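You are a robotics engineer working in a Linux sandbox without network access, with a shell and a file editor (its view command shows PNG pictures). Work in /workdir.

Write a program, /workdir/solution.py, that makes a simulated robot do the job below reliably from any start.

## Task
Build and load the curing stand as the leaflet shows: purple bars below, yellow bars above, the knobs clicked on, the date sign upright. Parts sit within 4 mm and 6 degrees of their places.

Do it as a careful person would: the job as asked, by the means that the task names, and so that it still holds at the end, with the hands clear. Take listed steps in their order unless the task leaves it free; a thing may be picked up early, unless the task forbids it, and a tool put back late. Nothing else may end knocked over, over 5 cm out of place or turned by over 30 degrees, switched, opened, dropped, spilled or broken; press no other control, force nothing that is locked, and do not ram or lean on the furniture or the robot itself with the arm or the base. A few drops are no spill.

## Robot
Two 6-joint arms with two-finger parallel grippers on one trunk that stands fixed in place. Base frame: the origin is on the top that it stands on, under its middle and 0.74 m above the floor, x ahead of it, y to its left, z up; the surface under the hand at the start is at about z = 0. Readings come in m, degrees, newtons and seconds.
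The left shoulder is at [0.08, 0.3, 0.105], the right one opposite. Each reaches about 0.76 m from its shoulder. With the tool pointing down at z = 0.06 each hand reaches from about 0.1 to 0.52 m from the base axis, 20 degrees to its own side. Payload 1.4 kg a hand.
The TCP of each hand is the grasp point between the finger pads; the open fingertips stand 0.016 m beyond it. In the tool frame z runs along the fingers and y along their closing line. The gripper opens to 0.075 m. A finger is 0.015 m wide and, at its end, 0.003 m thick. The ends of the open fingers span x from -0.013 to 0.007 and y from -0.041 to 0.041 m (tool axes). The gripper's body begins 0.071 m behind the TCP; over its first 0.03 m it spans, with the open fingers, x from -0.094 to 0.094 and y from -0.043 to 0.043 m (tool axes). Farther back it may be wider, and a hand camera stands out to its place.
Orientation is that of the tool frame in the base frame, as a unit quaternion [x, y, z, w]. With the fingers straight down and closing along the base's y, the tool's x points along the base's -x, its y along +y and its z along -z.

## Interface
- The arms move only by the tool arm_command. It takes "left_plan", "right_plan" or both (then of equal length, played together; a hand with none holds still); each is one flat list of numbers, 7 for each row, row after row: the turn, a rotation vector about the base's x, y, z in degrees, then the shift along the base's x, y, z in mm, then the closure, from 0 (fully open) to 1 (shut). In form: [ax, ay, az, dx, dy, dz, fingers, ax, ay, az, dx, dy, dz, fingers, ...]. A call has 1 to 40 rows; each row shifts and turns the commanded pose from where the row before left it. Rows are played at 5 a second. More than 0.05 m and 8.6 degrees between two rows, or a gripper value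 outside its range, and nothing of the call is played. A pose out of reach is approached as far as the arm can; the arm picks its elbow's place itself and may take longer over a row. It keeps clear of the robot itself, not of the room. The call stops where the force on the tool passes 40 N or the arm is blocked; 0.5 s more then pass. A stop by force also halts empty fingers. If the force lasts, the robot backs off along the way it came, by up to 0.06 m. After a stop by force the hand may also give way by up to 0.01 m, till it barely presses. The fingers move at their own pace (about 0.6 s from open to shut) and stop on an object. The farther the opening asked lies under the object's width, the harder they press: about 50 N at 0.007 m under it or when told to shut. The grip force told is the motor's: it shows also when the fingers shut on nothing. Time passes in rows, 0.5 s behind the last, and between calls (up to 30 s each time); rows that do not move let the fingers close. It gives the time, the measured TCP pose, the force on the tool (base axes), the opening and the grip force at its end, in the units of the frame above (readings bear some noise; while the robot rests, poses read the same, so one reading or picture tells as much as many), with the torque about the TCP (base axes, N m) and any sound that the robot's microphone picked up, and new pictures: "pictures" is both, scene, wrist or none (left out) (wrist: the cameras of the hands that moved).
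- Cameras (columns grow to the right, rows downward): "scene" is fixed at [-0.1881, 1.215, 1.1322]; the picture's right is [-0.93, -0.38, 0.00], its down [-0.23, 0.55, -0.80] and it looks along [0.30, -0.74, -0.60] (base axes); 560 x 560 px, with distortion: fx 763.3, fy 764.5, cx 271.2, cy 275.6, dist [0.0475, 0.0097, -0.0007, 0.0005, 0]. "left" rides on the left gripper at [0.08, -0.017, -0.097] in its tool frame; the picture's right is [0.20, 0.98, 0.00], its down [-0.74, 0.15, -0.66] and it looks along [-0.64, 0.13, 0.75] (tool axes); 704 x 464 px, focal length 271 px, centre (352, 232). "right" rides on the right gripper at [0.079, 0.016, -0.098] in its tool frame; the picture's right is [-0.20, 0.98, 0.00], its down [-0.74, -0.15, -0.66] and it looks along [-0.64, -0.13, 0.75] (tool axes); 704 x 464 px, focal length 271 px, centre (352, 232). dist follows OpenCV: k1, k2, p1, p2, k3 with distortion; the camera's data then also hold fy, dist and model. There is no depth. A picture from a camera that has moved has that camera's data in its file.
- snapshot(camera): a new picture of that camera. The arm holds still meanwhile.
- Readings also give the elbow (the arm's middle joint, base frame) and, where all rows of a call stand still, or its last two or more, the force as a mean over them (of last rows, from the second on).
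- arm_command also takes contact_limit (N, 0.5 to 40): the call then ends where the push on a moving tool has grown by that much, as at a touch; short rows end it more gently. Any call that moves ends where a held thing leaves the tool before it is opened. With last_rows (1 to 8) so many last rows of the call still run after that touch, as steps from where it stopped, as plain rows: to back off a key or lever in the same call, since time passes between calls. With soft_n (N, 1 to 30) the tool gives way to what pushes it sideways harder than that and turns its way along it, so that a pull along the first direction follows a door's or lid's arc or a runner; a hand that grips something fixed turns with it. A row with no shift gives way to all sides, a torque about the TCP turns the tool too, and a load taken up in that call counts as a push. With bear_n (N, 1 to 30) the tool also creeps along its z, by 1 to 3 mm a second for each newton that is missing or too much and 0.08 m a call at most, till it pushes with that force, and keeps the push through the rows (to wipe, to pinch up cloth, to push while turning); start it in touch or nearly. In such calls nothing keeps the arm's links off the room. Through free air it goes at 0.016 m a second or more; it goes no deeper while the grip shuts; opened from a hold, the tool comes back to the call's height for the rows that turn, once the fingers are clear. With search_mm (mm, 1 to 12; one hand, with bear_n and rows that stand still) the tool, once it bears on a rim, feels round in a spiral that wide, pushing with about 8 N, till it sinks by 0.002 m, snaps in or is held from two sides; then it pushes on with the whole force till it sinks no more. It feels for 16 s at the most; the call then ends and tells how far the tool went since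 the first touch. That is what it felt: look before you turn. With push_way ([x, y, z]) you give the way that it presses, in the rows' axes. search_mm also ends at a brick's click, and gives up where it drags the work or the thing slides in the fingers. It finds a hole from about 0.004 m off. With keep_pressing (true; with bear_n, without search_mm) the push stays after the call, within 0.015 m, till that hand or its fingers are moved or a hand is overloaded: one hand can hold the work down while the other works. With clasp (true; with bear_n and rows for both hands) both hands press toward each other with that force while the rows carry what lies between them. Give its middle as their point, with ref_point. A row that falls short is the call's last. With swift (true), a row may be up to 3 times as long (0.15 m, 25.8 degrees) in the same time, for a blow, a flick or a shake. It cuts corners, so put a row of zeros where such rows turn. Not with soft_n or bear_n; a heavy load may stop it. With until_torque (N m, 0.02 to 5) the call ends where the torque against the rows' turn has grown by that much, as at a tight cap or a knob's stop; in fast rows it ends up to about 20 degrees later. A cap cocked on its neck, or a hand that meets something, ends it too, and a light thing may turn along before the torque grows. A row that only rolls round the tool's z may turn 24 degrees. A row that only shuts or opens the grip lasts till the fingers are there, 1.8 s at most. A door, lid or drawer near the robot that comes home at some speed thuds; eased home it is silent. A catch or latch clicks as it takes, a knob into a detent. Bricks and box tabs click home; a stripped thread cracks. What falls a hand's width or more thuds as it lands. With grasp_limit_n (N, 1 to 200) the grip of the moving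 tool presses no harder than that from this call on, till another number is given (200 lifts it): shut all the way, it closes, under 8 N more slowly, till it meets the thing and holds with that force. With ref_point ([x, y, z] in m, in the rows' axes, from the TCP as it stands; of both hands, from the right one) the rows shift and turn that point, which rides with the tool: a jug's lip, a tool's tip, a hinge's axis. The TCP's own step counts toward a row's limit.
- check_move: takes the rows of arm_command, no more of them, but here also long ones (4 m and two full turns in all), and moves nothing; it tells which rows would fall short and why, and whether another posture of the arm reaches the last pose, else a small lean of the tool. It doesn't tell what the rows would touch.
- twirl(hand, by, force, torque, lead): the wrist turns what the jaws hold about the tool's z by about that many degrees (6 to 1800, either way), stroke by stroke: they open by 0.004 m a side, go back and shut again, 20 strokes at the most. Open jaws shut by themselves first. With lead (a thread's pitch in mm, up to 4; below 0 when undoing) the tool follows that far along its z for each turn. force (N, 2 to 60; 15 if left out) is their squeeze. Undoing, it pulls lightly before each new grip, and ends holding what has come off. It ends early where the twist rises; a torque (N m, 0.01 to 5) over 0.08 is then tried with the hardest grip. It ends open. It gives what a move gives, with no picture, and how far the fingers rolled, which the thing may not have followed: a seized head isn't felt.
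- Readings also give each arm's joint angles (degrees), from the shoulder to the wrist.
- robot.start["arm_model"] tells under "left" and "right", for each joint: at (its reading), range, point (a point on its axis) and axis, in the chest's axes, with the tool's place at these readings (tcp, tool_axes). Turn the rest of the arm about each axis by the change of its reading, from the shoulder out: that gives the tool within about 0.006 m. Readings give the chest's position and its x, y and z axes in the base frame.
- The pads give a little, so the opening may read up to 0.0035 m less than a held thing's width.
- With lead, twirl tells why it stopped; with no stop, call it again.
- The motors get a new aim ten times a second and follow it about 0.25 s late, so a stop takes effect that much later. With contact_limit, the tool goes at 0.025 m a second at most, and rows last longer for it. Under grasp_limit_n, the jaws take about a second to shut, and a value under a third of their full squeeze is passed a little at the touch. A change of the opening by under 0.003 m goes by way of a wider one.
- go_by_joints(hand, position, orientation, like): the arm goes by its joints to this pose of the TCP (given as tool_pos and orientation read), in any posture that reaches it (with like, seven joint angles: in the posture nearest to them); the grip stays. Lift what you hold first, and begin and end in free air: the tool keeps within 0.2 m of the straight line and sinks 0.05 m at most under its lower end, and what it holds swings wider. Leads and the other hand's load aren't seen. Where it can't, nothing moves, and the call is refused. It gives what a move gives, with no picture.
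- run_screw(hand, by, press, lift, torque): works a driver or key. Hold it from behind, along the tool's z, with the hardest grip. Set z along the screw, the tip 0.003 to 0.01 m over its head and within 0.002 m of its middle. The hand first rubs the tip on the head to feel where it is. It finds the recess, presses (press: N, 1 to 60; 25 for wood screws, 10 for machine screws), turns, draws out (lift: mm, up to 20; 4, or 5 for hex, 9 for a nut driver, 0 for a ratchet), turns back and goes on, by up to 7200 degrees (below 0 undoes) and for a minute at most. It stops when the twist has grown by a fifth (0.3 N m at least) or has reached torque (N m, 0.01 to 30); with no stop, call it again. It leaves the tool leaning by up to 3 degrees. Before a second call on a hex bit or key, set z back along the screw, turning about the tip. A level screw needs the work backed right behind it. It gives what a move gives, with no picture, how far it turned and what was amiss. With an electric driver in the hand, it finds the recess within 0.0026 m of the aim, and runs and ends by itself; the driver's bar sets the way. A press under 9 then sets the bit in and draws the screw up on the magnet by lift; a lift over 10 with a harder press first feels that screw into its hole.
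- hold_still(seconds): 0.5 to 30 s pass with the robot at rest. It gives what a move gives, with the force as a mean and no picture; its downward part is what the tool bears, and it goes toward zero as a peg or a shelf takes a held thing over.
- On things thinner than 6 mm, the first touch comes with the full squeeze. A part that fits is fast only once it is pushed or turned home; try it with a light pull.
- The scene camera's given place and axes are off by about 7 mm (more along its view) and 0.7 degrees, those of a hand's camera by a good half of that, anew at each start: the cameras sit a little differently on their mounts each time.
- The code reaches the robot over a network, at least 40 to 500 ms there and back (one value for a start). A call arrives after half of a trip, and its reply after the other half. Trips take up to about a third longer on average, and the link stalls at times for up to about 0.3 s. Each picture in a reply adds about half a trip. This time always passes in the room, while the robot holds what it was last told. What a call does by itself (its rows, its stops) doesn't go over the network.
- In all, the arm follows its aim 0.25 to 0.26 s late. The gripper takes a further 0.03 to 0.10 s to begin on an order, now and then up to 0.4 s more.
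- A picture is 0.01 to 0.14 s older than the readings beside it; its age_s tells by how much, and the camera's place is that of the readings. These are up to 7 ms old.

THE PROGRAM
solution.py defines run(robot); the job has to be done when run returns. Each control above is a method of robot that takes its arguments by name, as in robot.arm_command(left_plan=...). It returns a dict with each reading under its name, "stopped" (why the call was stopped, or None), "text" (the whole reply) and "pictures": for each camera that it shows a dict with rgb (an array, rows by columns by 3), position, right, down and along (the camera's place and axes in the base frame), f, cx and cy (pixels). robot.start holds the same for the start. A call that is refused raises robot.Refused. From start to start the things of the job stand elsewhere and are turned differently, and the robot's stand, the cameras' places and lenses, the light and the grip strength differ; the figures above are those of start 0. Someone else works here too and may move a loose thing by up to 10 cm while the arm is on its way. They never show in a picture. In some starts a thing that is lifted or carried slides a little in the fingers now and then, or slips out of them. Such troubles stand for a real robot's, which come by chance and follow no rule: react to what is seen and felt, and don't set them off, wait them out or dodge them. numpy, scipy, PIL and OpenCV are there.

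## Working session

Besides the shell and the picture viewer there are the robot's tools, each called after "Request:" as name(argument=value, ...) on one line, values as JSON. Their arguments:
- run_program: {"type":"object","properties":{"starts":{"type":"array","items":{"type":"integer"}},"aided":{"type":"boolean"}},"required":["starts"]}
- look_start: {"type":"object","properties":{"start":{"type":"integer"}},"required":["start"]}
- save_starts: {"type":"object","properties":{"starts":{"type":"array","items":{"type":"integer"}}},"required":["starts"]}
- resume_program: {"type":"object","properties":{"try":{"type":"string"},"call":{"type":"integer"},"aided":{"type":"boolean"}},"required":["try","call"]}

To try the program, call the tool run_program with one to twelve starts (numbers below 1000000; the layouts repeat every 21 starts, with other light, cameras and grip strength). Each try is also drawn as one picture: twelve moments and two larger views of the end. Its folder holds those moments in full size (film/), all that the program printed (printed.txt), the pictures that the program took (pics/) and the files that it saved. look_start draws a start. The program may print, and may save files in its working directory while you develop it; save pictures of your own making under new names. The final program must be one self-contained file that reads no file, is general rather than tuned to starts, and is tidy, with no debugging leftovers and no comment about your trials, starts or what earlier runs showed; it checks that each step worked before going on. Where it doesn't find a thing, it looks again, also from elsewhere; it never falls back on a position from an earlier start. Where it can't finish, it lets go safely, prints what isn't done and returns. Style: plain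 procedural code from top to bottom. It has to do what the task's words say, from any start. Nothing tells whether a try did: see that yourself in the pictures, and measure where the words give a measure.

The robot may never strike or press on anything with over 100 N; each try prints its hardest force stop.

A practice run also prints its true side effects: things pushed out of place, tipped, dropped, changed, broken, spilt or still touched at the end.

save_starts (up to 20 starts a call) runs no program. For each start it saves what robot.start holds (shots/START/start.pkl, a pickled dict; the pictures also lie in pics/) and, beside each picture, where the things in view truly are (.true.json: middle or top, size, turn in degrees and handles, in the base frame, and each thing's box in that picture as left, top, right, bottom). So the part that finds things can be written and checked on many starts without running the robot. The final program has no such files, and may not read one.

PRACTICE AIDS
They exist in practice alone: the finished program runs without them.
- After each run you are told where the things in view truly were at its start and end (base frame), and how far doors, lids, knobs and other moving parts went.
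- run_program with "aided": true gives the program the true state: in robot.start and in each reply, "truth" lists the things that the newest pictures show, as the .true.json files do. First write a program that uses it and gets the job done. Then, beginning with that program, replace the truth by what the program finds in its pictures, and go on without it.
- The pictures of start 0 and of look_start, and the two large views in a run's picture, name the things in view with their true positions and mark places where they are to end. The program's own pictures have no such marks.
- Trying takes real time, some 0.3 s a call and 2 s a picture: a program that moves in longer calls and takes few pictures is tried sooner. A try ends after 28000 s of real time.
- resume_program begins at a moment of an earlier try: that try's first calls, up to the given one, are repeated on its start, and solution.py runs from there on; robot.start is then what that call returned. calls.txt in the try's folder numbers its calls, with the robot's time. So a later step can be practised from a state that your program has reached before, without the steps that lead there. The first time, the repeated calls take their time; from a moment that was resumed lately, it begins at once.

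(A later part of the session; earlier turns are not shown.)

```bash
cd /workdir/src; cat s9_work.py
```

```text
from s8_survey import *


# ---------------------------------------------------------------- taking and placing

# How widely each try feels round for the seat, and how far it sinks in each row.
SEARCHES = np.array([(2, 0.55), (3, 0.4), (4, 0.4), (3, 0.3), (5, 0.3), (4, 0.3)]) / 1000


def see_stand(view, kind):
    """Fits the part of the stand that the next parts go on, and moves all that is built along with it."""
    anchor = the(kind)
    posts = [thing for thing in with_riders(anchor) if thing["kind"] == "post"]
    riders = [("post", inv(anchor["T"]) @ post["T"]) for post in posts]
    seen = refit([view], dict(anchor, riders=riders), spread(0.08, 0.3, 1.5, 0.6), without(anchor, *posts))
    dbg('  stand', kind, '%.2f %d' % (seen['match'], seen['shown']), step_between(anchor['T'], seen['T'])[3:] * 1e3, np.degrees(step_between(anchor['T'], seen['T'])[:3]), 'doubt', seen['doubt'][3:] * 1e3)
    if seen["match"] > 0.5:
        move_along(the("base"), seen["T"] @ inv(anchor["T"]))
    elif seen["shown"] > 80:
        raise RuntimeError("the stand is not where it was")


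def holds(hand, width):
    return -0.0045 < ARMS[hand]["width"] - width < 0.002 and ARMS[hand]["width"] > 0.001


def fit_load(view, thing, others, down):
    """A fitted copy of the held thing. All is in the tool's frame, where it can only have slid or turned between the pads."""
    kind, held = thing["kind"], dict(thing, T=thing["taken"])
    sigma = np.r_[np.radians([0.4, 2.5, 0.4]), 0.0012, 0.0005, 0.0012]
    fit([view], held, sigma * ([0.5, 0.08, 0.5, 1, 1, 0.25] if kind == "knob" else 1), others)
    if kind in ("knob", "sign"):  # they are held so near their top that a slide would lose them
        return held
    steps = list(np.outer([0.005, 0.01, 0.015], down))
    if held["match"] < 0.8 and kind in BARS:  # it may have been pushed along just before the grip
        steps += list(np.outer(np.arange(-0.04, 0.041, 0.005), thing["taken"][:3, X]))
    best, best_score = held, held["match"]
    for step in steps:
        seen = dict(thing, T=shift(*step) @ thing["taken"])
        match = fit([view], seen, sigma, others) * min(1, seen["shown"] / (held["shown"] + 1))
        if (score := match - 0.03 - min(8 * np.linalg.norm(step), 0.12)) > best_score:
            best, best_score = seen, score
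    return best


def see_load(view, thing):
    """Notes how the held thing sits in the hand; gives how far it has newly slid down."""
    if not holds(view["hand"], thing["width"]):
        raise RuntimeError(f"the {thing['kind']} part has slipped")
    back = inv(view["tool"])
    others, down = [dict(other, T=back @ other["T"]) for other in without(thing)], -back[:3, Z] * [1, 0, 1]
    held = fit_load(dict(view, tool=np.eye(4), C=back @ view["C"]), thing, others, down)
    slid = (held["T"] - thing["taken"])[:3, 3] @ down
    dbg('  load', '%.2f %d' % (held['match'], held['shown']), step_between(thing['taken'], held['T'])[3:] * 1e3, np.degrees(step_between(thing['taken'], held['T'])[:3]), 'doubt', held['doubt'][3:] * 1e3, truth(dict(thing, T=view['tool'] @ held['T'])))
    if held["match"] > 0.35:
        thing["grip"] = held["T"]
    thing["T"] = view["tool"] @ thing["grip"]
    if held["match"] < SURE or slid < 0.003:
        return 0
    thing["taken"] = held["T"]
    return slid


def see_target(view, thing):
    """A fitted copy of the thing that is to be taken; a fallen knob is tried in all the ways that it can rest."""
    resting = spread(0.15, 2, 3, 0.4)
    tries = [refit([view], thing, spread(2, 2, 3, 1.5) if thing.get("tumbled") else resting, without(thing))]
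    if thing["kind"] == "knob" and thing.get("tumbled"):
        spot = shift(*(thing["T"] @ [0, 0, 0.011, 1])[:2], 0)
        poses = [spot, *(spot @ turn(Z, np.arange(0, 360, 20)) @ RESTS["knob"][1])]
        tries += [refit([view], dict(thing, T=T, tumbled=False), resting, without(thing)) for T in poses]
    dbg('  tries', ' '.join('%.2f' % t['match'] for t in tries)) if len(tries) > 1 else None
    return max(tries, key=lambda seen: seen["match"] + 0.03 * (seen is tries[0]))


def take(robot, move):
    """Looks at the thing from close by, grips it and lifts it. False if it has to be planned for anew."""
    hand, thing, tool = move["hand"], move["thing"], move["take"]
    kind = PARTS[thing["kind"]]
    width = kind["widths"][move["grip"]]
    travel(robot, hand, joints_of(hand, backed(tool, kind["rise"])), widest_opening(hand, tool, width))
    seen = see_target(look(robot, hand), thing)
    step = step_between(thing["T"], seen["T"])
    dbg('  target', 'open %.0f' % (ARMS[hand]['opening'] * 1e3), '%.2f %d' % (seen['match'], seen['shown']), step[3:] * 1e3, np.degrees(step[:3]), 'doubt', seen['doubt'][3:] * 1e3, truth(seen))
    if seen["match"] < SURE:
        if "on" not in thing:
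            lose(thing)
        raise RuntimeError(f"the {thing['kind']} part is not where it was")
    tool = seen["T"] @ inv(thing["T"]) @ tool
    thing.update(seen)
    if np.linalg.norm(step[3:]) > 0.008 or np.linalg.norm(step[:3]) > np.radians(8):
        return False
    slide(robot, hand, backed(tool, 0.004))
    if settle(robot, hand, tool, 0.0012) > 0.005:
        raise RuntimeError(f"the hand does not get round the {thing['kind']} part")
    set_jaws(robot, hand, 0)
    dbg('  shut', ARMS[hand]['width'], step_between(tool, tool_now(hand))[3:] * 1e3)
    if not holds(hand, width):
        raise RuntimeError(f"the grip on the {thing['kind']} part has failed")
    grip = shift(*(inv(tool_now(hand)) @ tool)[:3, 3] * [1, 0, 1]) @ inv(kind["grips"][move["grip"]])
    thing.update(grip=grip, taken=grip, width=width, home=(tool_now(hand) @ grip, thing.pop("on", None)))
    ARMS[hand]["load"] = thing
    ease(robot, hand, backed(tool, kind["entry"] + 0.008))
    slide(robot, hand, backed(tool, kind["rise"]))
    return True


def line_up(robot, hand, anchor, seat):
    """Looks at the load and the stand, and gives the tool's pose at which the load is in its seat."""
    thing, view = ARMS[hand]["load"], look(robot, hand)
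    see_load(view, thing)
    if anchor:
        see_stand(view, anchor)
    seat = the(anchor)["T"] @ seat if anchor else seat
    dbg('  miss', step_between(thing['T'], seat)[3:] * 1e3, np.degrees(step_between(thing['T'], seat)[:3]))
    return seat @ inv(thing["grip"])


def snapped(hand):
    return ARMS[hand]["heard"].rfind("snap") > ARMS[hand]["heard"].rfind("pop")


def open_jaws(robot, hand, by):
    relax(robot, hand)
    set_jaws(robot, hand, min(ARMS[hand]["width"] + by, OPEN))


def click_on(robot, hand, goal):
    """Presses the knob harder and harder until it snaps on and stays on when the jaws open."""
    for force in (3, 8, 13):
        ease(robot, hand, goal, 0.0015, 0.001 * (force < 5), force)
        if snapped(hand):
            open_jaws(robot, hand, 0.008)
            if snapped(hand):
                return True
            set_jaws(robot, hand, 0)
        elif tool_now(hand)[Z, 3] - goal[Z, 3] > 0.006:
            break
    return False


def sinks_in(robot, hand, goal, depth):
    """Pushes the load home lightly; False if it stays above its seat by more than it has slid in the fingers."""
    if tool_now(hand)[Z, 3] - goal[Z, 3] < max(depth - 0.002, 0.0035):
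        ease(robot, hand, goal, 0.0015, 0.001 * (depth > 0), 3)
    height = tool_now(hand)[Z, 3] - goal[Z, 3]
    return height < (0.0035 if depth else 0.012) or height - see_load(look(robot, hand), ARMS[hand]["load"]) < 0.0035


def seat_load(robot, hand, seat, depth, anchor=None):
    """Carries the load over its seat (a pose on the anchor, or on the table), and feels it in by that depth."""
    thing = ARMS[hand]["load"]
    rise = PARTS[thing["kind"]]["rise"]
    travel(robot, hand, joints_of(hand, up((the(anchor)["T"] @ seat if anchor else seat) @ inv(thing["grip"]), rise)), load=thing)
    for circle, pace in SEARCHES:
        goal = line_up(robot, hand, anchor, seat)
        slide(robot, hand, up(goal, depth + 0.008))
        settle(robot, hand, up(goal, depth + 0.005))
        goal = line_up(robot, hand, anchor, seat)
        if (np.abs(step_between(tool_now(hand), up(goal, depth + 0.005))[3:]) > [0.0008, 0.0008, 0.003]).any():
            settle(robot, hand, up(goal, depth + 0.005))
        ARMS[hand]["heard"] = ""
        ease(robot, hand, up(goal, max(depth - 0.0075, -0.001)), pace, circle * (depth > 0))
        if click_on(robot, hand, goal) if thing["kind"] == "knob" and anchor else sinks_in(robot, hand, goal, depth):
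            return
        relax(robot, hand)
        back_out(robot, hand)
    raise RuntimeError(f"the {thing['kind']} part does not go in")


def let_go(robot, hand):
    """Opens the jaws a little and draws the hand back."""
    ARMS[hand].update(load=None, droop=np.zeros(6))
    if ARMS[hand]["opening"] == 0:
        open_jaws(robot, hand, 0.015)
    back_out(robot, hand)


def stand_upright(robot, hand, seat):
    """Lets the sign drop to the slot's floor between half-open jaws, and guides its top edge upright with them."""
    sign, slot = ARMS[hand]["load"], place_pose("sign", 0)
    pinched = the("base")["T"] @ seat @ shift(0, 0, 0.037)
    guide = moved(pinched, np.r_[np.radians(5) * slot[:3, X], up(slot, 0.042)[:3, 3] - pinched[:3, 3]]) @ shift(0, 0, -0.037) @ inv(sign["grip"])
    relax(robot, hand)
    for attempt in range(4):
        if attempt:
            ease(robot, hand, guide)
            settle(robot, hand, guide, 0.0012)
        set_jaws(robot, hand, 0.0075)
        if not attempt:
            ease(robot, hand, guide, 0.001)
        set_jaws(robot, hand, 0.018)
        ease(robot, hand, up(guide, 0.025))
        seen = refit([look(robot, hand)], dict(sign, T=slot), spread(3, 0.5, 0.5, 0.7), without(sign))
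        dbg('  upright', '%.2f %d' % (seen['match'], seen['shown']), (inv(slot) @ seen['T'])[:3, 3] * 1e3, np.degrees(step_between(np.eye(4), inv(slot) @ seen['T'])[:3]), truth(seen))
        if abs(seen["T"][Z, Y]) < np.sin(np.radians(3.5)):
            break


def check_place(view, thing):
    """Looks whether a placed part sits well. One that two views in a row show out of its place counts as loose again."""
    see_stand(view, "deck" if thing["kind"] == "deck" else PARTS[thing["kind"]]["anchor"])
    seen = refit([view], thing, spread(2, 1.5, 1.5, 1.5), without(thing))
    match = fit([view], dict(thing), spread(0.3, 0.7, 0.7, 0.5), without(thing))
    dbg('  check', thing['kind'], '%.2f vs %.2f %d' % (match, seen['match'], seen['shown']), step_between(thing['T'], seen['T'])[3:] * 1e3, np.degrees(step_between(thing['T'], seen['T'])[:3]), 'doubt', seen['doubt'][3:] * 1e3, truth(thing))
    wrong = max(match, seen["match"]) < 0.35 or (seen["match"] > match + 0.12 and not sits_in(seen, thing["place"]))
    wrong = wrong and seen["shown"] > 15 and thing.get("faults", 0) < 2
    if wrong and thing["suspect"]:
        del thing["place"], thing["on"]
        thing.update(T=seen["T"], tumbled=True, faults=thing.get("faults", 0) + 1)
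        raise RuntimeError(f"the {thing['kind']} part is not in its place")
    thing.update(suspect=wrong, due=wrong)


def due(kind):
    """The placed parts of that kind that are still to be looked at from the side."""
    return [thing for thing in THINGS if thing["kind"] == kind and "place" in thing and thing.get("due")]


def side_view(things):
    """The hand and the joint angles from which the heights of these things show best."""
    yaw, pitch, roll, distance, above = RANDOM.uniform([0, 105, 0, 0.15, 10], [360, 160, 360, 0.32, 30], (10000, 5)).T
    middle = np.mean([thing["T"][:3, 3] for thing in things], 0)
    cameras = shift(*middle) @ turn(Z, yaw) @ turn(Y, pitch) @ shift(0, 0, -distance) @ turn(Z, roll) @ turn(X, -above)
    options = []
    for hand, arm in ARMS.items():
        postures = joints_of(hand, cameras[cameras[:, Z, Z] < -0.25] @ inv(arm["mount"]))
        postures = np.vstack([postures[room(hand, postures) > 10][:600], true_joints(hand, PARKED)])
        for q in postures[clearance(hand, postures, 0, obstacles(hand)) > 0.03][:80]:
            view, doubt = dict(arm["view"], read=read_joints(hand, q), width=0), 0
            place_view(view)
            for thing in things:
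                J = np.vstack([np.diag(1 / spread(9, 9, 9, 9))] + [edges["J"] for _, edges in edges_in([view], thing, THINGS)])
                doubt += np.linalg.inv(J.T @ J)[5, 5] ** 0.5
            options.append((doubt, hand, q))
    return min(options, key=lambda option: option[0])[1:]


def inspect(robot, things):
    """Looks at placed parts from the side."""
    hand, q = side_view(things)
    park(robot, "left" if hand == "right" else "right")
    travel(robot, hand, q, 0)
    view = look(robot, hand)
    for thing in things:
        check_place(view, thing)


def choose_move(robot, kind, chance):
    """Plans the next move for a part of that kind, and makes sure that the arm can go through with it."""
    for _ in range(40):
        move = plan_move(kind, chance)
        hand, way = move["hand"], PARTS["nudge" if "nudge" in move else kind]
        dbg(kind, hand, 'grip', move['grip'], 'place', move['place'], '%.1f' % move['rating'], move['thing']['T'][:3, 3], 'NUDGE' * ('nudge' in move))
        park(robot, "left" if hand == "right" else "right")
        width, load, openings = 0, None, (0, 0)
        if "nudge" not in move:
            width, load = way["widths"][move["grip"]], dict(kind=kind, grip=inv(way["grips"][move["grip"]]))
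            openings = widest_opening(hand, move["take"], width), min(width + 0.014, OPEN)
        ends = joints_of(hand, np.array([backed(move["take"], way["rise"]), up(move["put"], way["rise"])]))
        strikes = 2 * [tool for tool, opening in zip((move["take"], move["put"]), openings) if not in_reach(robot, hand, tool, opening)]
        if load and not strikes and find_path(hand, *ends, width, obstacles(hand, move["thing"]), load) is None:
            strikes = [move["take"], move["put"]]
        if not strikes:
            return move
        STRUCK[hand] += [joints_of(hand, tool) for tool in strikes]
    raise RuntimeError(f"no hand gets to a {kind} part and its place")


def nudge(robot, move):
    """Pushes a part along the table with the shut fingers; it then has to be found anew."""
    hand, thing, rise = move["hand"], move["thing"], PARTS["nudge"]["rise"]
    travel(robot, hand, joints_of(hand, up(move["take"], rise)), 0)
    seen = see_target(look(robot, hand), thing)
    step = step_between(thing["T"], seen["T"])[3:] * [1, 1, 0]
    dbg('  nudge', '%.2f %d' % (seen['match'], seen['shown']), step * 1e3, (move['put'] - move['take'])[:3, 3] * 1e3, truth(seen))
    if seen["match"] > SURE - 0.1 or seen["shown"] < 15:
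        start, end = shift(*step) @ move["take"], shift(*step) @ move["put"]
        slide(robot, hand, up(start, 0.015))
        settle(robot, hand, up(start, 0.012))
        ease(robot, hand, start)
        ease(robot, hand, end, 0.003)
        slide(robot, hand, up(moved(end, 0.2 * step_between(end, start)), rise))
    lose(thing)


def carry_out(robot, move):
    """Takes one part and sets it in its place, or on a spot of the table."""
    hand, thing = move["hand"], move["thing"]
    kind = PARTS[thing["kind"]]
    seat = move["put"] @ inv(kind["grips"][move["grip"]])
    if move["place"] is not None:
        seat = inv(the(kind["anchor"])["T"]) @ seat
    if thing["kind"] == "deck" and move["place"] is not None:  # once in the hand, it hides the posts
        travel(robot, hand, joints_of(hand, up(move["put"], kind["rise"])))
        see_stand(look(robot, hand), "base")
    if not take(robot, move):
        return
    if move["place"] is None:
        seat_load(robot, hand, seat, 0)
        thing.update(T=shift(*seat[:2, 3], 0) if thing["kind"] == "knob" and seat[Z, Z] > 0.5 else seat, tumbled=False, shifted=True)
        let_go(robot, hand)
        return
    seat_load(robot, hand, seat, kind["entry"] - kind["releases"][move["grip"], Z, 3], kind["anchor"])
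    thing.update(T=place_pose(thing["kind"], move["place"]), place=move["place"], on="base", tumbled=False, suspect=False)
    if thing["kind"] == "sign":
        stand_upright(robot, hand, seat)
    let_go(robot, hand)
    if thing["kind"] != "knob":  # its click has told enough
        thing["due"] = True
        check_place(look(robot, hand), thing)
        thing["due"] |= thing["kind"] in (*BARS, "sign")  # their height does not show from above


def put_back(robot, hand):
    """Sets the load down where it was taken; if that has failed before, on whatever lies under it."""
    thing = ARMS[hand]["load"]
    home, carrier = thing.pop("home", (None, None))
    relax(robot, hand)
    if home is None:
        take_stock(robot.arm_command(**{hand + "_plan": [0, 0, 0, 0, 0, -10, 1] * 35}, contact_limit=8), hand)
        thing.update(T=tool_now(hand) @ thing["grip"], tumbled=True)
        ARMS[hand]["hover"] = tool_now(hand)[Z, 3] + 0.04
        return
    back_out(robot, hand)
    seat_load(robot, hand, home, PARTS[thing["kind"]]["entry"] if carrier else 0)
    thing.update(T=home, **({"on": carrier} if carrier else {}))


def clear_hands(robot):
    """Puts back what a hand still holds, notes what it has lost, and parks both hands."""
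    for hand, arm in ARMS.items():
        thing = arm["load"]
        if thing and "place" not in thing and holds(hand, thing["width"]):
            put_back(robot, hand)
        elif thing and "place" not in thing:
            thing["T"] = tool_now(hand) @ thing["grip"]
            lose(thing)
        if not is_parked(hand):
            let_go(robot, hand)
            park(robot, hand)


def go_on(robot):
    troubles, in_doubt = 0, any(map(missing, WANTED))
    for _ in range(100):
        kind, move = next((kind for kind in STEPS if free_places(kind) or due(kind)), None), None
        if kind is None or troubles > 7:
            break
        checkpoint()
        try:
            if in_doubt:
                clear_hands(robot)
                look_again(robot)
                in_doubt = False
                continue
            if not free_places(kind):
                inspect(robot, due(kind))
                continue
            base = the("base")
            if len(with_riders(base)) == 1 and "shifted" not in base and troubles < 3 and room_for_sign(base["T"]) < 4:
                kind = "base"
            move = choose_move(robot, kind, min(troubles, 3))
            in_doubt = "nudge" in move
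            (nudge if in_doubt else carry_out)(robot, move)
            troubles = 0 if "place" in move["thing"] else troubles
        except (RuntimeError, robot.Refused) as trouble:
            print("Trouble:", trouble)
            troubles, in_doubt = troubles + (1 if move else 2), True
            if move:
                STRUCK[move["hand"]] += [joints_of(move["hand"], move["put" if ARMS[move["hand"]]["load"] else "take"])]
    checkpoint()
    for _ in range(4):
        try:
            clear_hands(robot)
            break
        except (RuntimeError, robot.Refused) as trouble:
            print("Trouble:", trouble)
    left = [f"{len(free_places(kind))} x {kind}" for kind in STEPS if free_places(kind)]
    print("Not done: " + ", ".join(left) if left else "The stand is built and loaded.")


def run(robot):
    raise_hands(robot)
    survey(robot)
    go_on(robot)
```

```bash
cd /workdir/runs; for s in 84 85 87 88 95 98 100 101 103 104; do echo "== $s"; grep -v "^ *$" 021_start$s/printed.txt | grep -i -E "trouble|heard|stopped|Not done|nudge|relay|suspect|fault|REFUSED|Traceback" | cut -c1-150 | head -40; done
```

```text
== 84
== 85
Trouble: the stand is not where it was
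[606] yellow right grip 10 place None 19.2 [ 0.11 -0.19  0.03] NUDGE
[615]   nudge 0.98 121 [ 1.92 -0.2   0.  ] [ 40.61 -54.54   0.  ] 
[664] yellow right grip 17 place None 5.9 [ 0.14 -0.25  0.03] NUDGE
[671]   nudge 0.97 115 [-0.36  0.8   0.  ] [-10.61 -36.49   0.  ] 
Trouble: no hand can move a yellow part
Trouble: no hand can move a yellow part
Trouble: no hand can move a yellow part
Trouble: no hand can move a yellow part
Not done: 1 x yellow, 1 x sign
== 87
Trouble: no loose post part is in sight
Trouble: no loose post part is in sight
Trouble: no loose post part is in sight
Trouble: no loose post part is in sight
Not done: 4 x post, 1 x deck, 4 x knob, 4 x yellow, 1 x sign
== 88
== 95
Trouble: the left arm was stopped: a pose is out of reach
== 98
== 100
== 101
Trouble: the knob part is not where it was
== 103
== 104
Trouble: the deck part is not where it was
```

```bash
cd /workdir/src; cat s8_survey.py s5_find.py
```

```text
from s7_move import *


# ---------------------------------------------------------------- the survey

# Joint readings from which a hand camera overlooks its side of the table, and the jaws' opening for each.
SURVEY = [([-19, -26, 81, 80, 120, -73], OPEN), ([-27, -7, 105, 74, 132, -101], 0), ([-98, -20, 86, 73, 84, 97], 0),
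          ([-88, -13, 110, 77, 56, 104], 0), ([-18, -10, 97, 77, 55, 104], 0), ([12, -2, 100, 78, 57, 94], 0),
          ([45, -15, 97, 76, 90, 0], OPEN), ([55, -12, 100, 76, 118, -95], 0)]
LAID_OUT = {"purple": 4, "knob": 4, "full rack": 1, "base": 1, "deck": 1, "yellow": 4, "holder": 1}
WOODEN = 2 * ("full rack", "base", "deck")  # they mimic one another, so one that is missed is sought again
# The table is searched twice, in stages; after each the calibration is refined on what has been found.
SEARCH_STAGES = ([("purple", "knob", "full rack"), WOODEN[1:], ("yellow", "holder")], [("purple", "knob", *WOODEN, "yellow", "holder")])
WANTED = {"base": 1, "purple": 4, "yellow": 4, "knob": 4, "deck": 1, "rack": 1, "post": 4, "holder": 1, "sign": 1}
LAST_SEEN = {}  # for each kind, where a thing that has gone missing was
SURE = 0.62  # the least agreement with which a thing counts as found


def swing_to(robot, hand, read, opening=None):
    """Moves high over the table, straight to these joint readings."""
    send(robot, hand, paced(hand, densify(hand, [joints_now(hand), true_joints(hand, np.array(read, float))])), opening)


def raise_hands(robot):
    """Draws both hands straight up from between the things and parks them."""
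    for hand, arm in ARMS.items():
        take_stock(robot.start, hand)
        arm.update(opening=OPEN, load=None, hover=0, mount=inv(arm["command"]) @ told_camera(robot.start["pictures"][hand]))
    for hand, arm in ARMS.items():
        start = arm["command"]
        x, y, _ = start[:3, 3] - FOOT[hand][:3, 3]
        outward = turn(Z, np.degrees(np.arctan2(y, x)))
        poses = [shift(*start[:2, 3], z) @ outward @ turn(Y, -lean) @ inv(outward) @ DOWN for z, lean in ((0.15, 6), (0.18, 13), (0.21, 20))]
        send(robot, hand, paced(hand, true_joints(hand, joints_of(hand, np.array([start] + poses), told=True)), 0.6))
        swing_to(robot, hand, PARKED)


def survey(robot):
    """Looks over the table with both hands, calibrates the arms on the pictures and finds all things."""
    views = []
    for hand in SIDE:
        for read, opening in SURVEY:
            swing_to(robot, hand, read, opening)
            views.append(look(robot, hand))
        swing_to(robot, hand, PARKED, OPEN)
        calibrate_mount(hand, views)
    for view in views:
        place_view(view)
    pairs = calibrate_by_features(views)
    for stages in SEARCH_STAGES:
        known, marks = find(views, "leaflet", 2, [], where=leaflet_line(pairs)), []
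        for kinds in stages:
            for kind in kinds:
                if count := LAID_OUT[kind] - sum(thing["kind"] == kind for thing in marks):
                    marks += [thing for thing in find(views, kind, count, known + marks) if thing["match"] > 0.45]
            calibrate_by_things(views, marks, pairs)
            marks = [thing for thing in marks if fit(views, thing, spread(0.01, 2, 4, 0.01), marks) > SURE - 0.1]
    known += [dict(kind="trunk", T=np.eye(4))] + [dict(kind="pedestal", T=arm["foot"]) for arm in ARMS.values()]
    dbg('survey', ' '.join('%s %.2f' % (t['kind'], t['match']) for t in marks))
    THINGS[:] = known + [single for thing in marks for single in contents(thing)]
    map_table(views)


def missing(kind):
    return WANTED[kind] - sum(thing["kind"] == kind for thing in THINGS)


def with_riders(carrier):
    """The base, rack or holder and the parts that stand in it."""
    return [carrier] + [thing for thing in THINGS if thing.get("on") == carrier["kind"]]


def move_along(carrier, change):
    for thing in with_riders(carrier):
        thing["T"] = change @ thing["T"]


def follow(views, carrier):
    """Fits the base, rack or holder with all that stands in it, and looks round for it if it has been moved."""
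    group = with_riders(carrier)
    whole, others = dict(carrier, riders=[(thing["kind"], inv(carrier["T"]) @ thing["T"]) for thing in group[1:]]), without(*group)
    tries = [refit(views, whole, spread(0.01, 1, 3, 0.01), others)]
    if tries[0]["match"] < SURE + 0.1:
        near = np.linalg.norm(GROUND - carrier["T"][:3, 3], axis=-1) < 0.16
        for _, T in likely_poses(views, carrier["kind"], np.eye(4), others, 5, near):
            tries += [refit(views, dict(whole, T=T @ half), spread(0.01, 2, 5, 0.01), others) for half in HALF_TURNS]
    best = max(tries, key=lambda thing: thing["match"] + 0.05 * (thing is tries[0]))
    dbg('  follow', carrier['kind'], '%.2f %.2f' % (tries[0]['match'], best['match']), step_between(carrier['T'], best['T'])[3:] * 1e3)
    if best["match"] > 0.5:
        move_along(carrier, best["T"] @ inv(carrier["T"]))


def sits_in(thing, place):
    """Whether the part lies within the leaflet's measures of that place."""
    kind = thing["kind"]
    steps = np.array([step_between(thing["T"] @ same, place_pose(kind, place)) for same in PARTS[kind]["same"]])
    turned = np.linalg.norm(steps[:, :2 if kind in ("post", "knob") else 3], axis=1)
    return ((turned < np.radians(5)) & (np.abs(steps[:, 3:]).max(1) < 0.0045)).any()


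def lose(thing):
    THINGS[:] = without(thing)
    LAST_SEEN[thing["kind"]] = thing["T"][:2, 3]


def rate_find(thing):
    return thing["match"] * thing["shown"] / (thing["shown"] + 25) + 0.3 * thing["score"] - 0.04 * thing.get("tumbled", 0)


def behind_leaflet(thing):
    middle = thing["T"] @ np.r_[SHAPES[thing["kind"]]["middles"].mean(0), 1]
    spots = [inv(leaflet["T"]) @ middle for leaflet in THINGS if leaflet["kind"] == "leaflet"]
    return any(spot[X] > -0.004 and abs(spot[Y]) < 0.21 for spot in spots)


def seated(views, kind):
    """Candidates for a part that has dropped right into a place, or back into its rack or holder."""
    places = free_places(kind) if not missing(PARTS[kind]["anchor"]) else []
    seats = [dict(kind=kind, T=place_pose(kind, place), tumbled=True) for place in places]
    for carrier in THINGS:
        seats += contents(dict(carrier, kind=carrier["kind"].replace("rack", "full rack")))[1:]
    seats = [seat for seat in seats if seat["kind"] == kind and not any(overlap(seat, thing) for thing in THINGS if thing["kind"] == kind)]
    return [dict(refit(views, seat, spread(0.3, 1, 1, 0.3), THINGS), score=0.6) for seat in seats]


def seek(views, kind):
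    """The likeliest thing of that kind besides the known ones, above all near where one went missing; or None."""
    where = np.exp(-((GROUND[..., :2] - LAST_SEEN.get(kind, GROUND[..., :2])) ** 2).sum(-1) / 0.45**2)
    tries = on_table(views, kind, 1, THINGS, 3, where) if kind != "sign" else []
    tries += tumbled(views, kind, THINGS, where) + seated(views, kind) if kind in STEPS else []
    dbg('  seek', kind, ' | '.join('%s%.2f s%.2f n%d %s z%.2f' % ('T' * t.get('tumbled', 0), t['match'], t['score'], t['shown'], (t['T'][:3, 3] * 1e3).round(), t['T'][2, 2]) for t in sorted(tries, key=rate_find)[::-1][:4]))
    best = max((thing for thing in tries if thing["shown"] > 50 and not behind_leaflet(thing)), key=rate_find, default=None)
    return best if best and best["match"] > {"sign": 0.45}.get(kind, SURE + 0.05 * (kind not in COLOURED)) else None


def note_place(thing):
    """Counts a loose part that sits in a place as placed; a knob may sit there without having clicked on."""
    kind = thing["kind"]
    for place in free_places(kind) if kind in STEPS and kind != "knob" and not missing(PARTS[kind]["anchor"]) else ():
        if sits_in(thing, place):
            thing.update(T=place_pose(kind, place), place=place, on="base", tumbled=False)


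def adopt(thing):
    """Adds a thing that was found."""
    dbg('  found', thing["kind"], thing['T'][:3, 3] * 1e3, thing['T'][:3, 2], truth(thing))
    note_place(thing)
    thing["tumbled"] = thing.get("tumbled") or thing["kind"] == "knob"
    THINGS.extend(single for single in contents(thing) if missing(single["kind"]))


def built_in(thing):
    """Whether the part is placed and a later step has begun."""
    later = STEPS[STEPS.index(thing["kind"]) + 1:]
    return "place" in thing and any("place" in other and other["kind"] in later for other in THINGS)


def recheck(views, thing):
    """Keeps a part that the views bear out, or else takes a clearly better find for it."""
    seen = refit(views, thing, spread(0.3, 1, 1.5, 0.6), without(thing))
    if seen["match"] < (0.35 if thing["kind"] == "sign" else SURE) and seen["shown"] > 30:
        dbg('  doubt', thing['kind'], thing.get('place'), thing['T'][:3, 3] * 1e3, '%.2f %d' % (seen['match'], seen['shown']), step_between(thing['T'], seen['T'])[3:] * 1e3)
        lose(thing)
        found = seek(views, thing["kind"])
        clicked = found and thing["kind"] == "knob" and "place" in thing and overlap(thing, found)
        if found and found["match"] > seen["match"] + 0.2 and not clicked:
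            adopt(found)
        elif clicked or seen["match"] > 0.3:
            THINGS.append(thing)
    elif "on" not in thing:
        thing["T"] = seen["T"]
        note_place(thing)


def look_again(robot):
    """Looks over the table from other places, and finds again what is not where it was."""
    views = []
    for hand in SIDE:
        for read, _ in SURVEY:
            goal = true_joints(hand, read + RANDOM.uniform(-1, 1, 6) * [10, 4, 4, 5, 10, 10])
            if clearance(hand, goal, OPEN, obstacles(hand)) > 0.025:
                travel(robot, hand, goal, 0)
                views.append(look(robot, hand))
        park(robot, hand)
    for kind in WANTED:
        known = [thing for thing in THINGS if thing["kind"] == kind]
        while missing(kind) and (found := seek(views, kind)):
            adopt(found)
        for thing in known:
            if kind not in STEPS:
                follow(views, thing)
            elif not built_in(thing):
                recheck(views, thing)
    map_table(views)
    if missing("base") or missing("deck"):
        raise RuntimeError("the base or the deck is not in sight")
from s4_cal import *


# ---------------------------------------------------------------- finding things

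CELL = 0.004
GROUND = np.stack(np.meshgrid(np.arange(-0.08, 0.68, CELL), np.arange(-1.0, 0.8, CELL), [0.0], indexing="ij"), -1)[:, :, 0]
STANDING = shift(0, 0, 0.0296)
# The ways in which a thing can rest on the table; the first is the one that it is laid out in.
BAR_RESTS = [STANDING, shift(0, 0, 0.0122) @ turn(X, 90), shift(0, 0, 0.0441) @ turn(Y, 90)]
RESTS = {"purple": BAR_RESTS, "yellow": BAR_RESTS, "leaflet": [turn(Y, 30)], "post": [shift(-0.063, 0, 0.01) @ turn(Y, 90)],
         "knob": [np.eye(4), shift(-0.011, 0, 0.0115) @ turn(Y, 90)]}
YAWS = {"base": np.arange(0, 360, 5), "post": np.arange(0, 360, 6), "knob": np.arange(0, 360, 30), "leaflet": [-3, 0, 3]}
BARS = ("purple", "yellow")
COLOURED = (*BARS, "knob")


def from_above(views, kind, heights, known):
    """For each height, a map of how like the kind's material the spots look, where no known thing hides or mimics them."""
    total = np.zeros((len(heights),) + GROUND.shape[:2] + (2,), np.float32)
    alike = [thing for thing in known if kind not in COLOURED or thing["kind"] in (kind, "leaflet")]
    for view in views:
        free = view["open"] & np.isinf(depth_map(view, alike))
        sight = np.where(free, depth_map(view, known if kind in COLOURED else []), 0)
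        layers = np.dstack([likeness(view, kind), np.minimum(sight, 9)])
        for k, z in enumerate(heights):
            spots = GROUND + [0, 0, z]
            like, reach = cv2.split(cv2.remap(layers, project(view, spots).astype(np.float32), None, cv2.INTER_NEAREST))
            seen = np.linalg.norm(spots - view["C"][:3, 3], axis=-1) < reach
            total[k] += np.dstack([like * seen, seen])
    return total[..., 0] / (total[..., 1] + 0.2)


def filling(kind, T, spots):
    """Weights that count the spots inside the thing for it, and those close round it against it."""
    gap = gaps(spots.reshape(-1, 3), dict(kind=kind, T=T)).reshape(spots.shape[:-1])
    inside, round_it = gap < 0, (gap > 0.003) & (gap < 0.013)
    return (inside / inside.sum() - 0.7 * round_it / round_it.sum()).astype(np.float32)


def likely_poses(views, kind, rest, known, count, where):
    """The poses at which the thing's shape best fills a patch of its colour, with their scores."""
    corners = apply(rest, np.vstack(SHAPES[kind]["solids"]))
    heights = min(corners[:, Z].max(), 0.11) * np.array([0.15, 0.45, 0.62, 0.9])
    maps = from_above(views, kind, heights, known)
    steps = CELL * np.arange(-(n := int(np.linalg.norm(corners[:, :2], axis=1).max() / CELL) + 4), n + 1)
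    template = filling(kind, rest, np.stack(np.meshgrid(steps, steps, heights, indexing="ij"), -1))
    yaws, scores = YAWS.get(kind, np.arange(0, 180, 6)), []
    for yaw in yaws:
        turned = cv2.warpAffine(template, cv2.getRotationMatrix2D((n, n), float(yaw), 1), template.shape[:2])
        scores.append(sum(cv2.filter2D(layer, -1, turned[..., k], borderType=cv2.BORDER_CONSTANT) for k, layer in enumerate(maps)))
    best = np.max(scores, 0) * where
    i, j = np.nonzero((best >= cv2.dilate(best, np.ones((7, 7)))) & (best > 0.08))
    order = np.argsort(-best[i, j])[:count]
    return [(best[i, j], shift(*GROUND[i, j]) @ turn(Z, yaws[np.argmax([s[i, j] for s in scores])]) @ rest) for i, j in zip(i[order], j[order])]


def likely_tumbles(views, kind, known, where):
    """Poses in any attitude, also on top of other things, at which the shape best fills a volume of its colour."""
    volume = np.moveaxis(from_above(views, kind, np.arange(0, 0.23, 1.5 * CELL), known), 0, -1)
    corners = np.vstack(SHAPES[kind]["solids"])
    middle, half = (corners.max(0) + corners.min(0)) / 2, np.ptp(corners, axis=0) / 2
    spots = RANDOM.uniform(-half - 0.013, half + 0.013, (600, 3))
    weights, cell = filling(kind, shift(*-middle), spots), CELL * np.array([1, 1, 1.5])
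    smooth = ndimage.gaussian_filter(volume, half.min() / cell) - 0.7 * ndimage.gaussian_filter(volume, half.max() / cell)
    smooth *= where[..., None]
    peaks = np.argwhere((smooth == ndimage.maximum_filter(smooth, 9)) & (smooth > 0.08))
    poses = []
    for peak in sorted(peaks, key=lambda peak: -smooth[tuple(peak)])[:4] * 3:
        best = shift(*(GROUND[0, 0] + peak * cell))[None]
        for scale in (9, 0.5, 0.3, 0.2, 0.1):
            tries = shift(*RANDOM.normal(size=(3, 1000)) * min(scale, 0.5) * half.max() * 0.6)
            tries[:, :3, :3] = Rotation.from_rotvec(scale * RANDOM.normal(size=(1000, 3))).as_matrix()
            tries = np.vstack([best, best[RANDOM.integers(len(best), size=1000)] @ tries])
            cells = np.moveaxis((apply(tries, spots) - GROUND[0, 0]) / cell, -1, 0)
            score = ndimage.map_coordinates(volume, cells, order=0) @ weights
            best = tries[np.argsort(-score)[:8]]
        poses.append((score.max() * where[tuple(peak[:2])], best[0] @ shift(*-middle)))
    return poses


def overlap(thing, other):
    return (gaps(apply(thing["T"], SHAPES[thing["kind"]]["points"][::5] * 0.9), other) < 0).mean() > 0.05


def contents(thing):
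    """The single things that a found thing consists of."""
    if thing["kind"] == "holder":
        return [thing, dict(kind="sign", T=thing["T"] @ shift(0, 0, 0.008), on="holder")]
    if thing["kind"] == "full rack":
        return [dict(thing, kind="rack")] + [dict(kind="post", T=thing["T"] @ shift(x / 1000, 0, 0.006), on="rack") for x in RACK_HOLES]
    return [thing]


def on_table(views, kind, count, known, rests=1, where=True):
    """Candidates for things of that kind that rest on the table besides the known ones."""
    tries = []
    for rest in RESTS.get(kind, [np.eye(4)])[:rests]:
        for score, T in likely_poses(views, kind, rest, known, count + 4, where):
            tries.append(dict(kind=kind, T=T, score=score))
            fit(views, tries[-1], spread(0.01, 2 if kind in ("base", "deck") else 6, 6, 0.01), known)
            if kind == "holder":
                tries[-1]["match"] = (tries[-1]["match"] + agreement(views, contents(tries[-1])[1], known + tries[-1:])[0]) / 2
    return tries


def tumbled(views, kind, known, where):
    """Candidates for a thing of that kind that has fallen and lies anyhow."""
    tries = [dict(kind=kind, T=T, score=score, tumbled=True) for score, T in likely_tumbles(views, kind, known, where)]
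    for thing in tries:
        fit(views, thing, spread(8, 8, 5, 5), known)
        fit(views, thing, spread(3, 3, 2, 2), known)
        if kind in ("post", "knob"):
            thing["T"] = thing["T"] @ turn(Z, np.degrees(np.arctan2(thing["T"][Z, Y], thing["T"][Z, X])))
    tries = [thing for thing in tries if kind != "knob" or thing["T"][Z, Z] > -0.4]
    return [thing for thing in tries if not any(overlap(thing, other) for other in known)]


def find(views, kind, count, known, where=True):
    """The likeliest so many things of that kind that stand on the table besides the known ones."""
    found, tries = [], on_table(views, kind, count, known, where=where)
    while len(found) < count and tries:
        best = max(tries, key=lambda thing: thing["score"] * thing["match"])
        found.append(best)
        tries = [thing for thing in tries if thing is not best and not overlap(thing, best)]
    for thing in found:
        fit(views, thing, spread(0.01, 3, 3, 0.01), known + found)
    return found


def leaflet_line(pairs):
    """The cells along the foot of the leaning leaflets, from the spots on them that two views show."""
    feet = [np.zeros(0)]
    for a, b, uv_a, uv_b in pairs:
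        ray_a, ray_b, line = rays(a, uv_a), rays(b, uv_b), b["C"][:3, 3] - a["C"][:3, 3]
        normal = np.cross(ray_a, ray_b)
        spots = a["C"][:3, 3] + ray_a * ((np.cross(line, ray_b) * normal).sum(1) / (normal**2).sum(1))[:, None]
        feet.append((spots @ [1, 0, -np.tan(np.radians(30))])[(spots[:, Z] > 0.03) & (spots[:, Z] < 0.3)])
    votes = (np.abs(np.concatenate(feet) - GROUND[:, :1, X]) < 0.008).sum(1) * (GROUND[:, 0, X] > 0.4)
    return np.abs(GROUND[..., X] - GROUND[votes.argmax(), 0, X]) < 0.015


def map_patches(views, kind, heights, least, known):
    """For each cell, how far it is from the patches of that kind, of so many cells at least, that are no part of the job."""
    patch = from_above(views, kind, heights, known).min(0) > 0.55
    for thing in known:
        patch[patch] = gaps(GROUND[patch] + [0, 0, 0.02], thing) > (0.1 if thing["kind"] == "leaflet" else 0.02)
    _, labels, stats, _ = cv2.connectedComponentsWithStats(patch.astype(np.uint8))
    patch &= stats[labels, cv2.CC_STAT_AREA] > least
    return CELL * (cv2.distanceTransform((~patch).astype(np.uint8), cv2.DIST_L2, 5) - 1)
```

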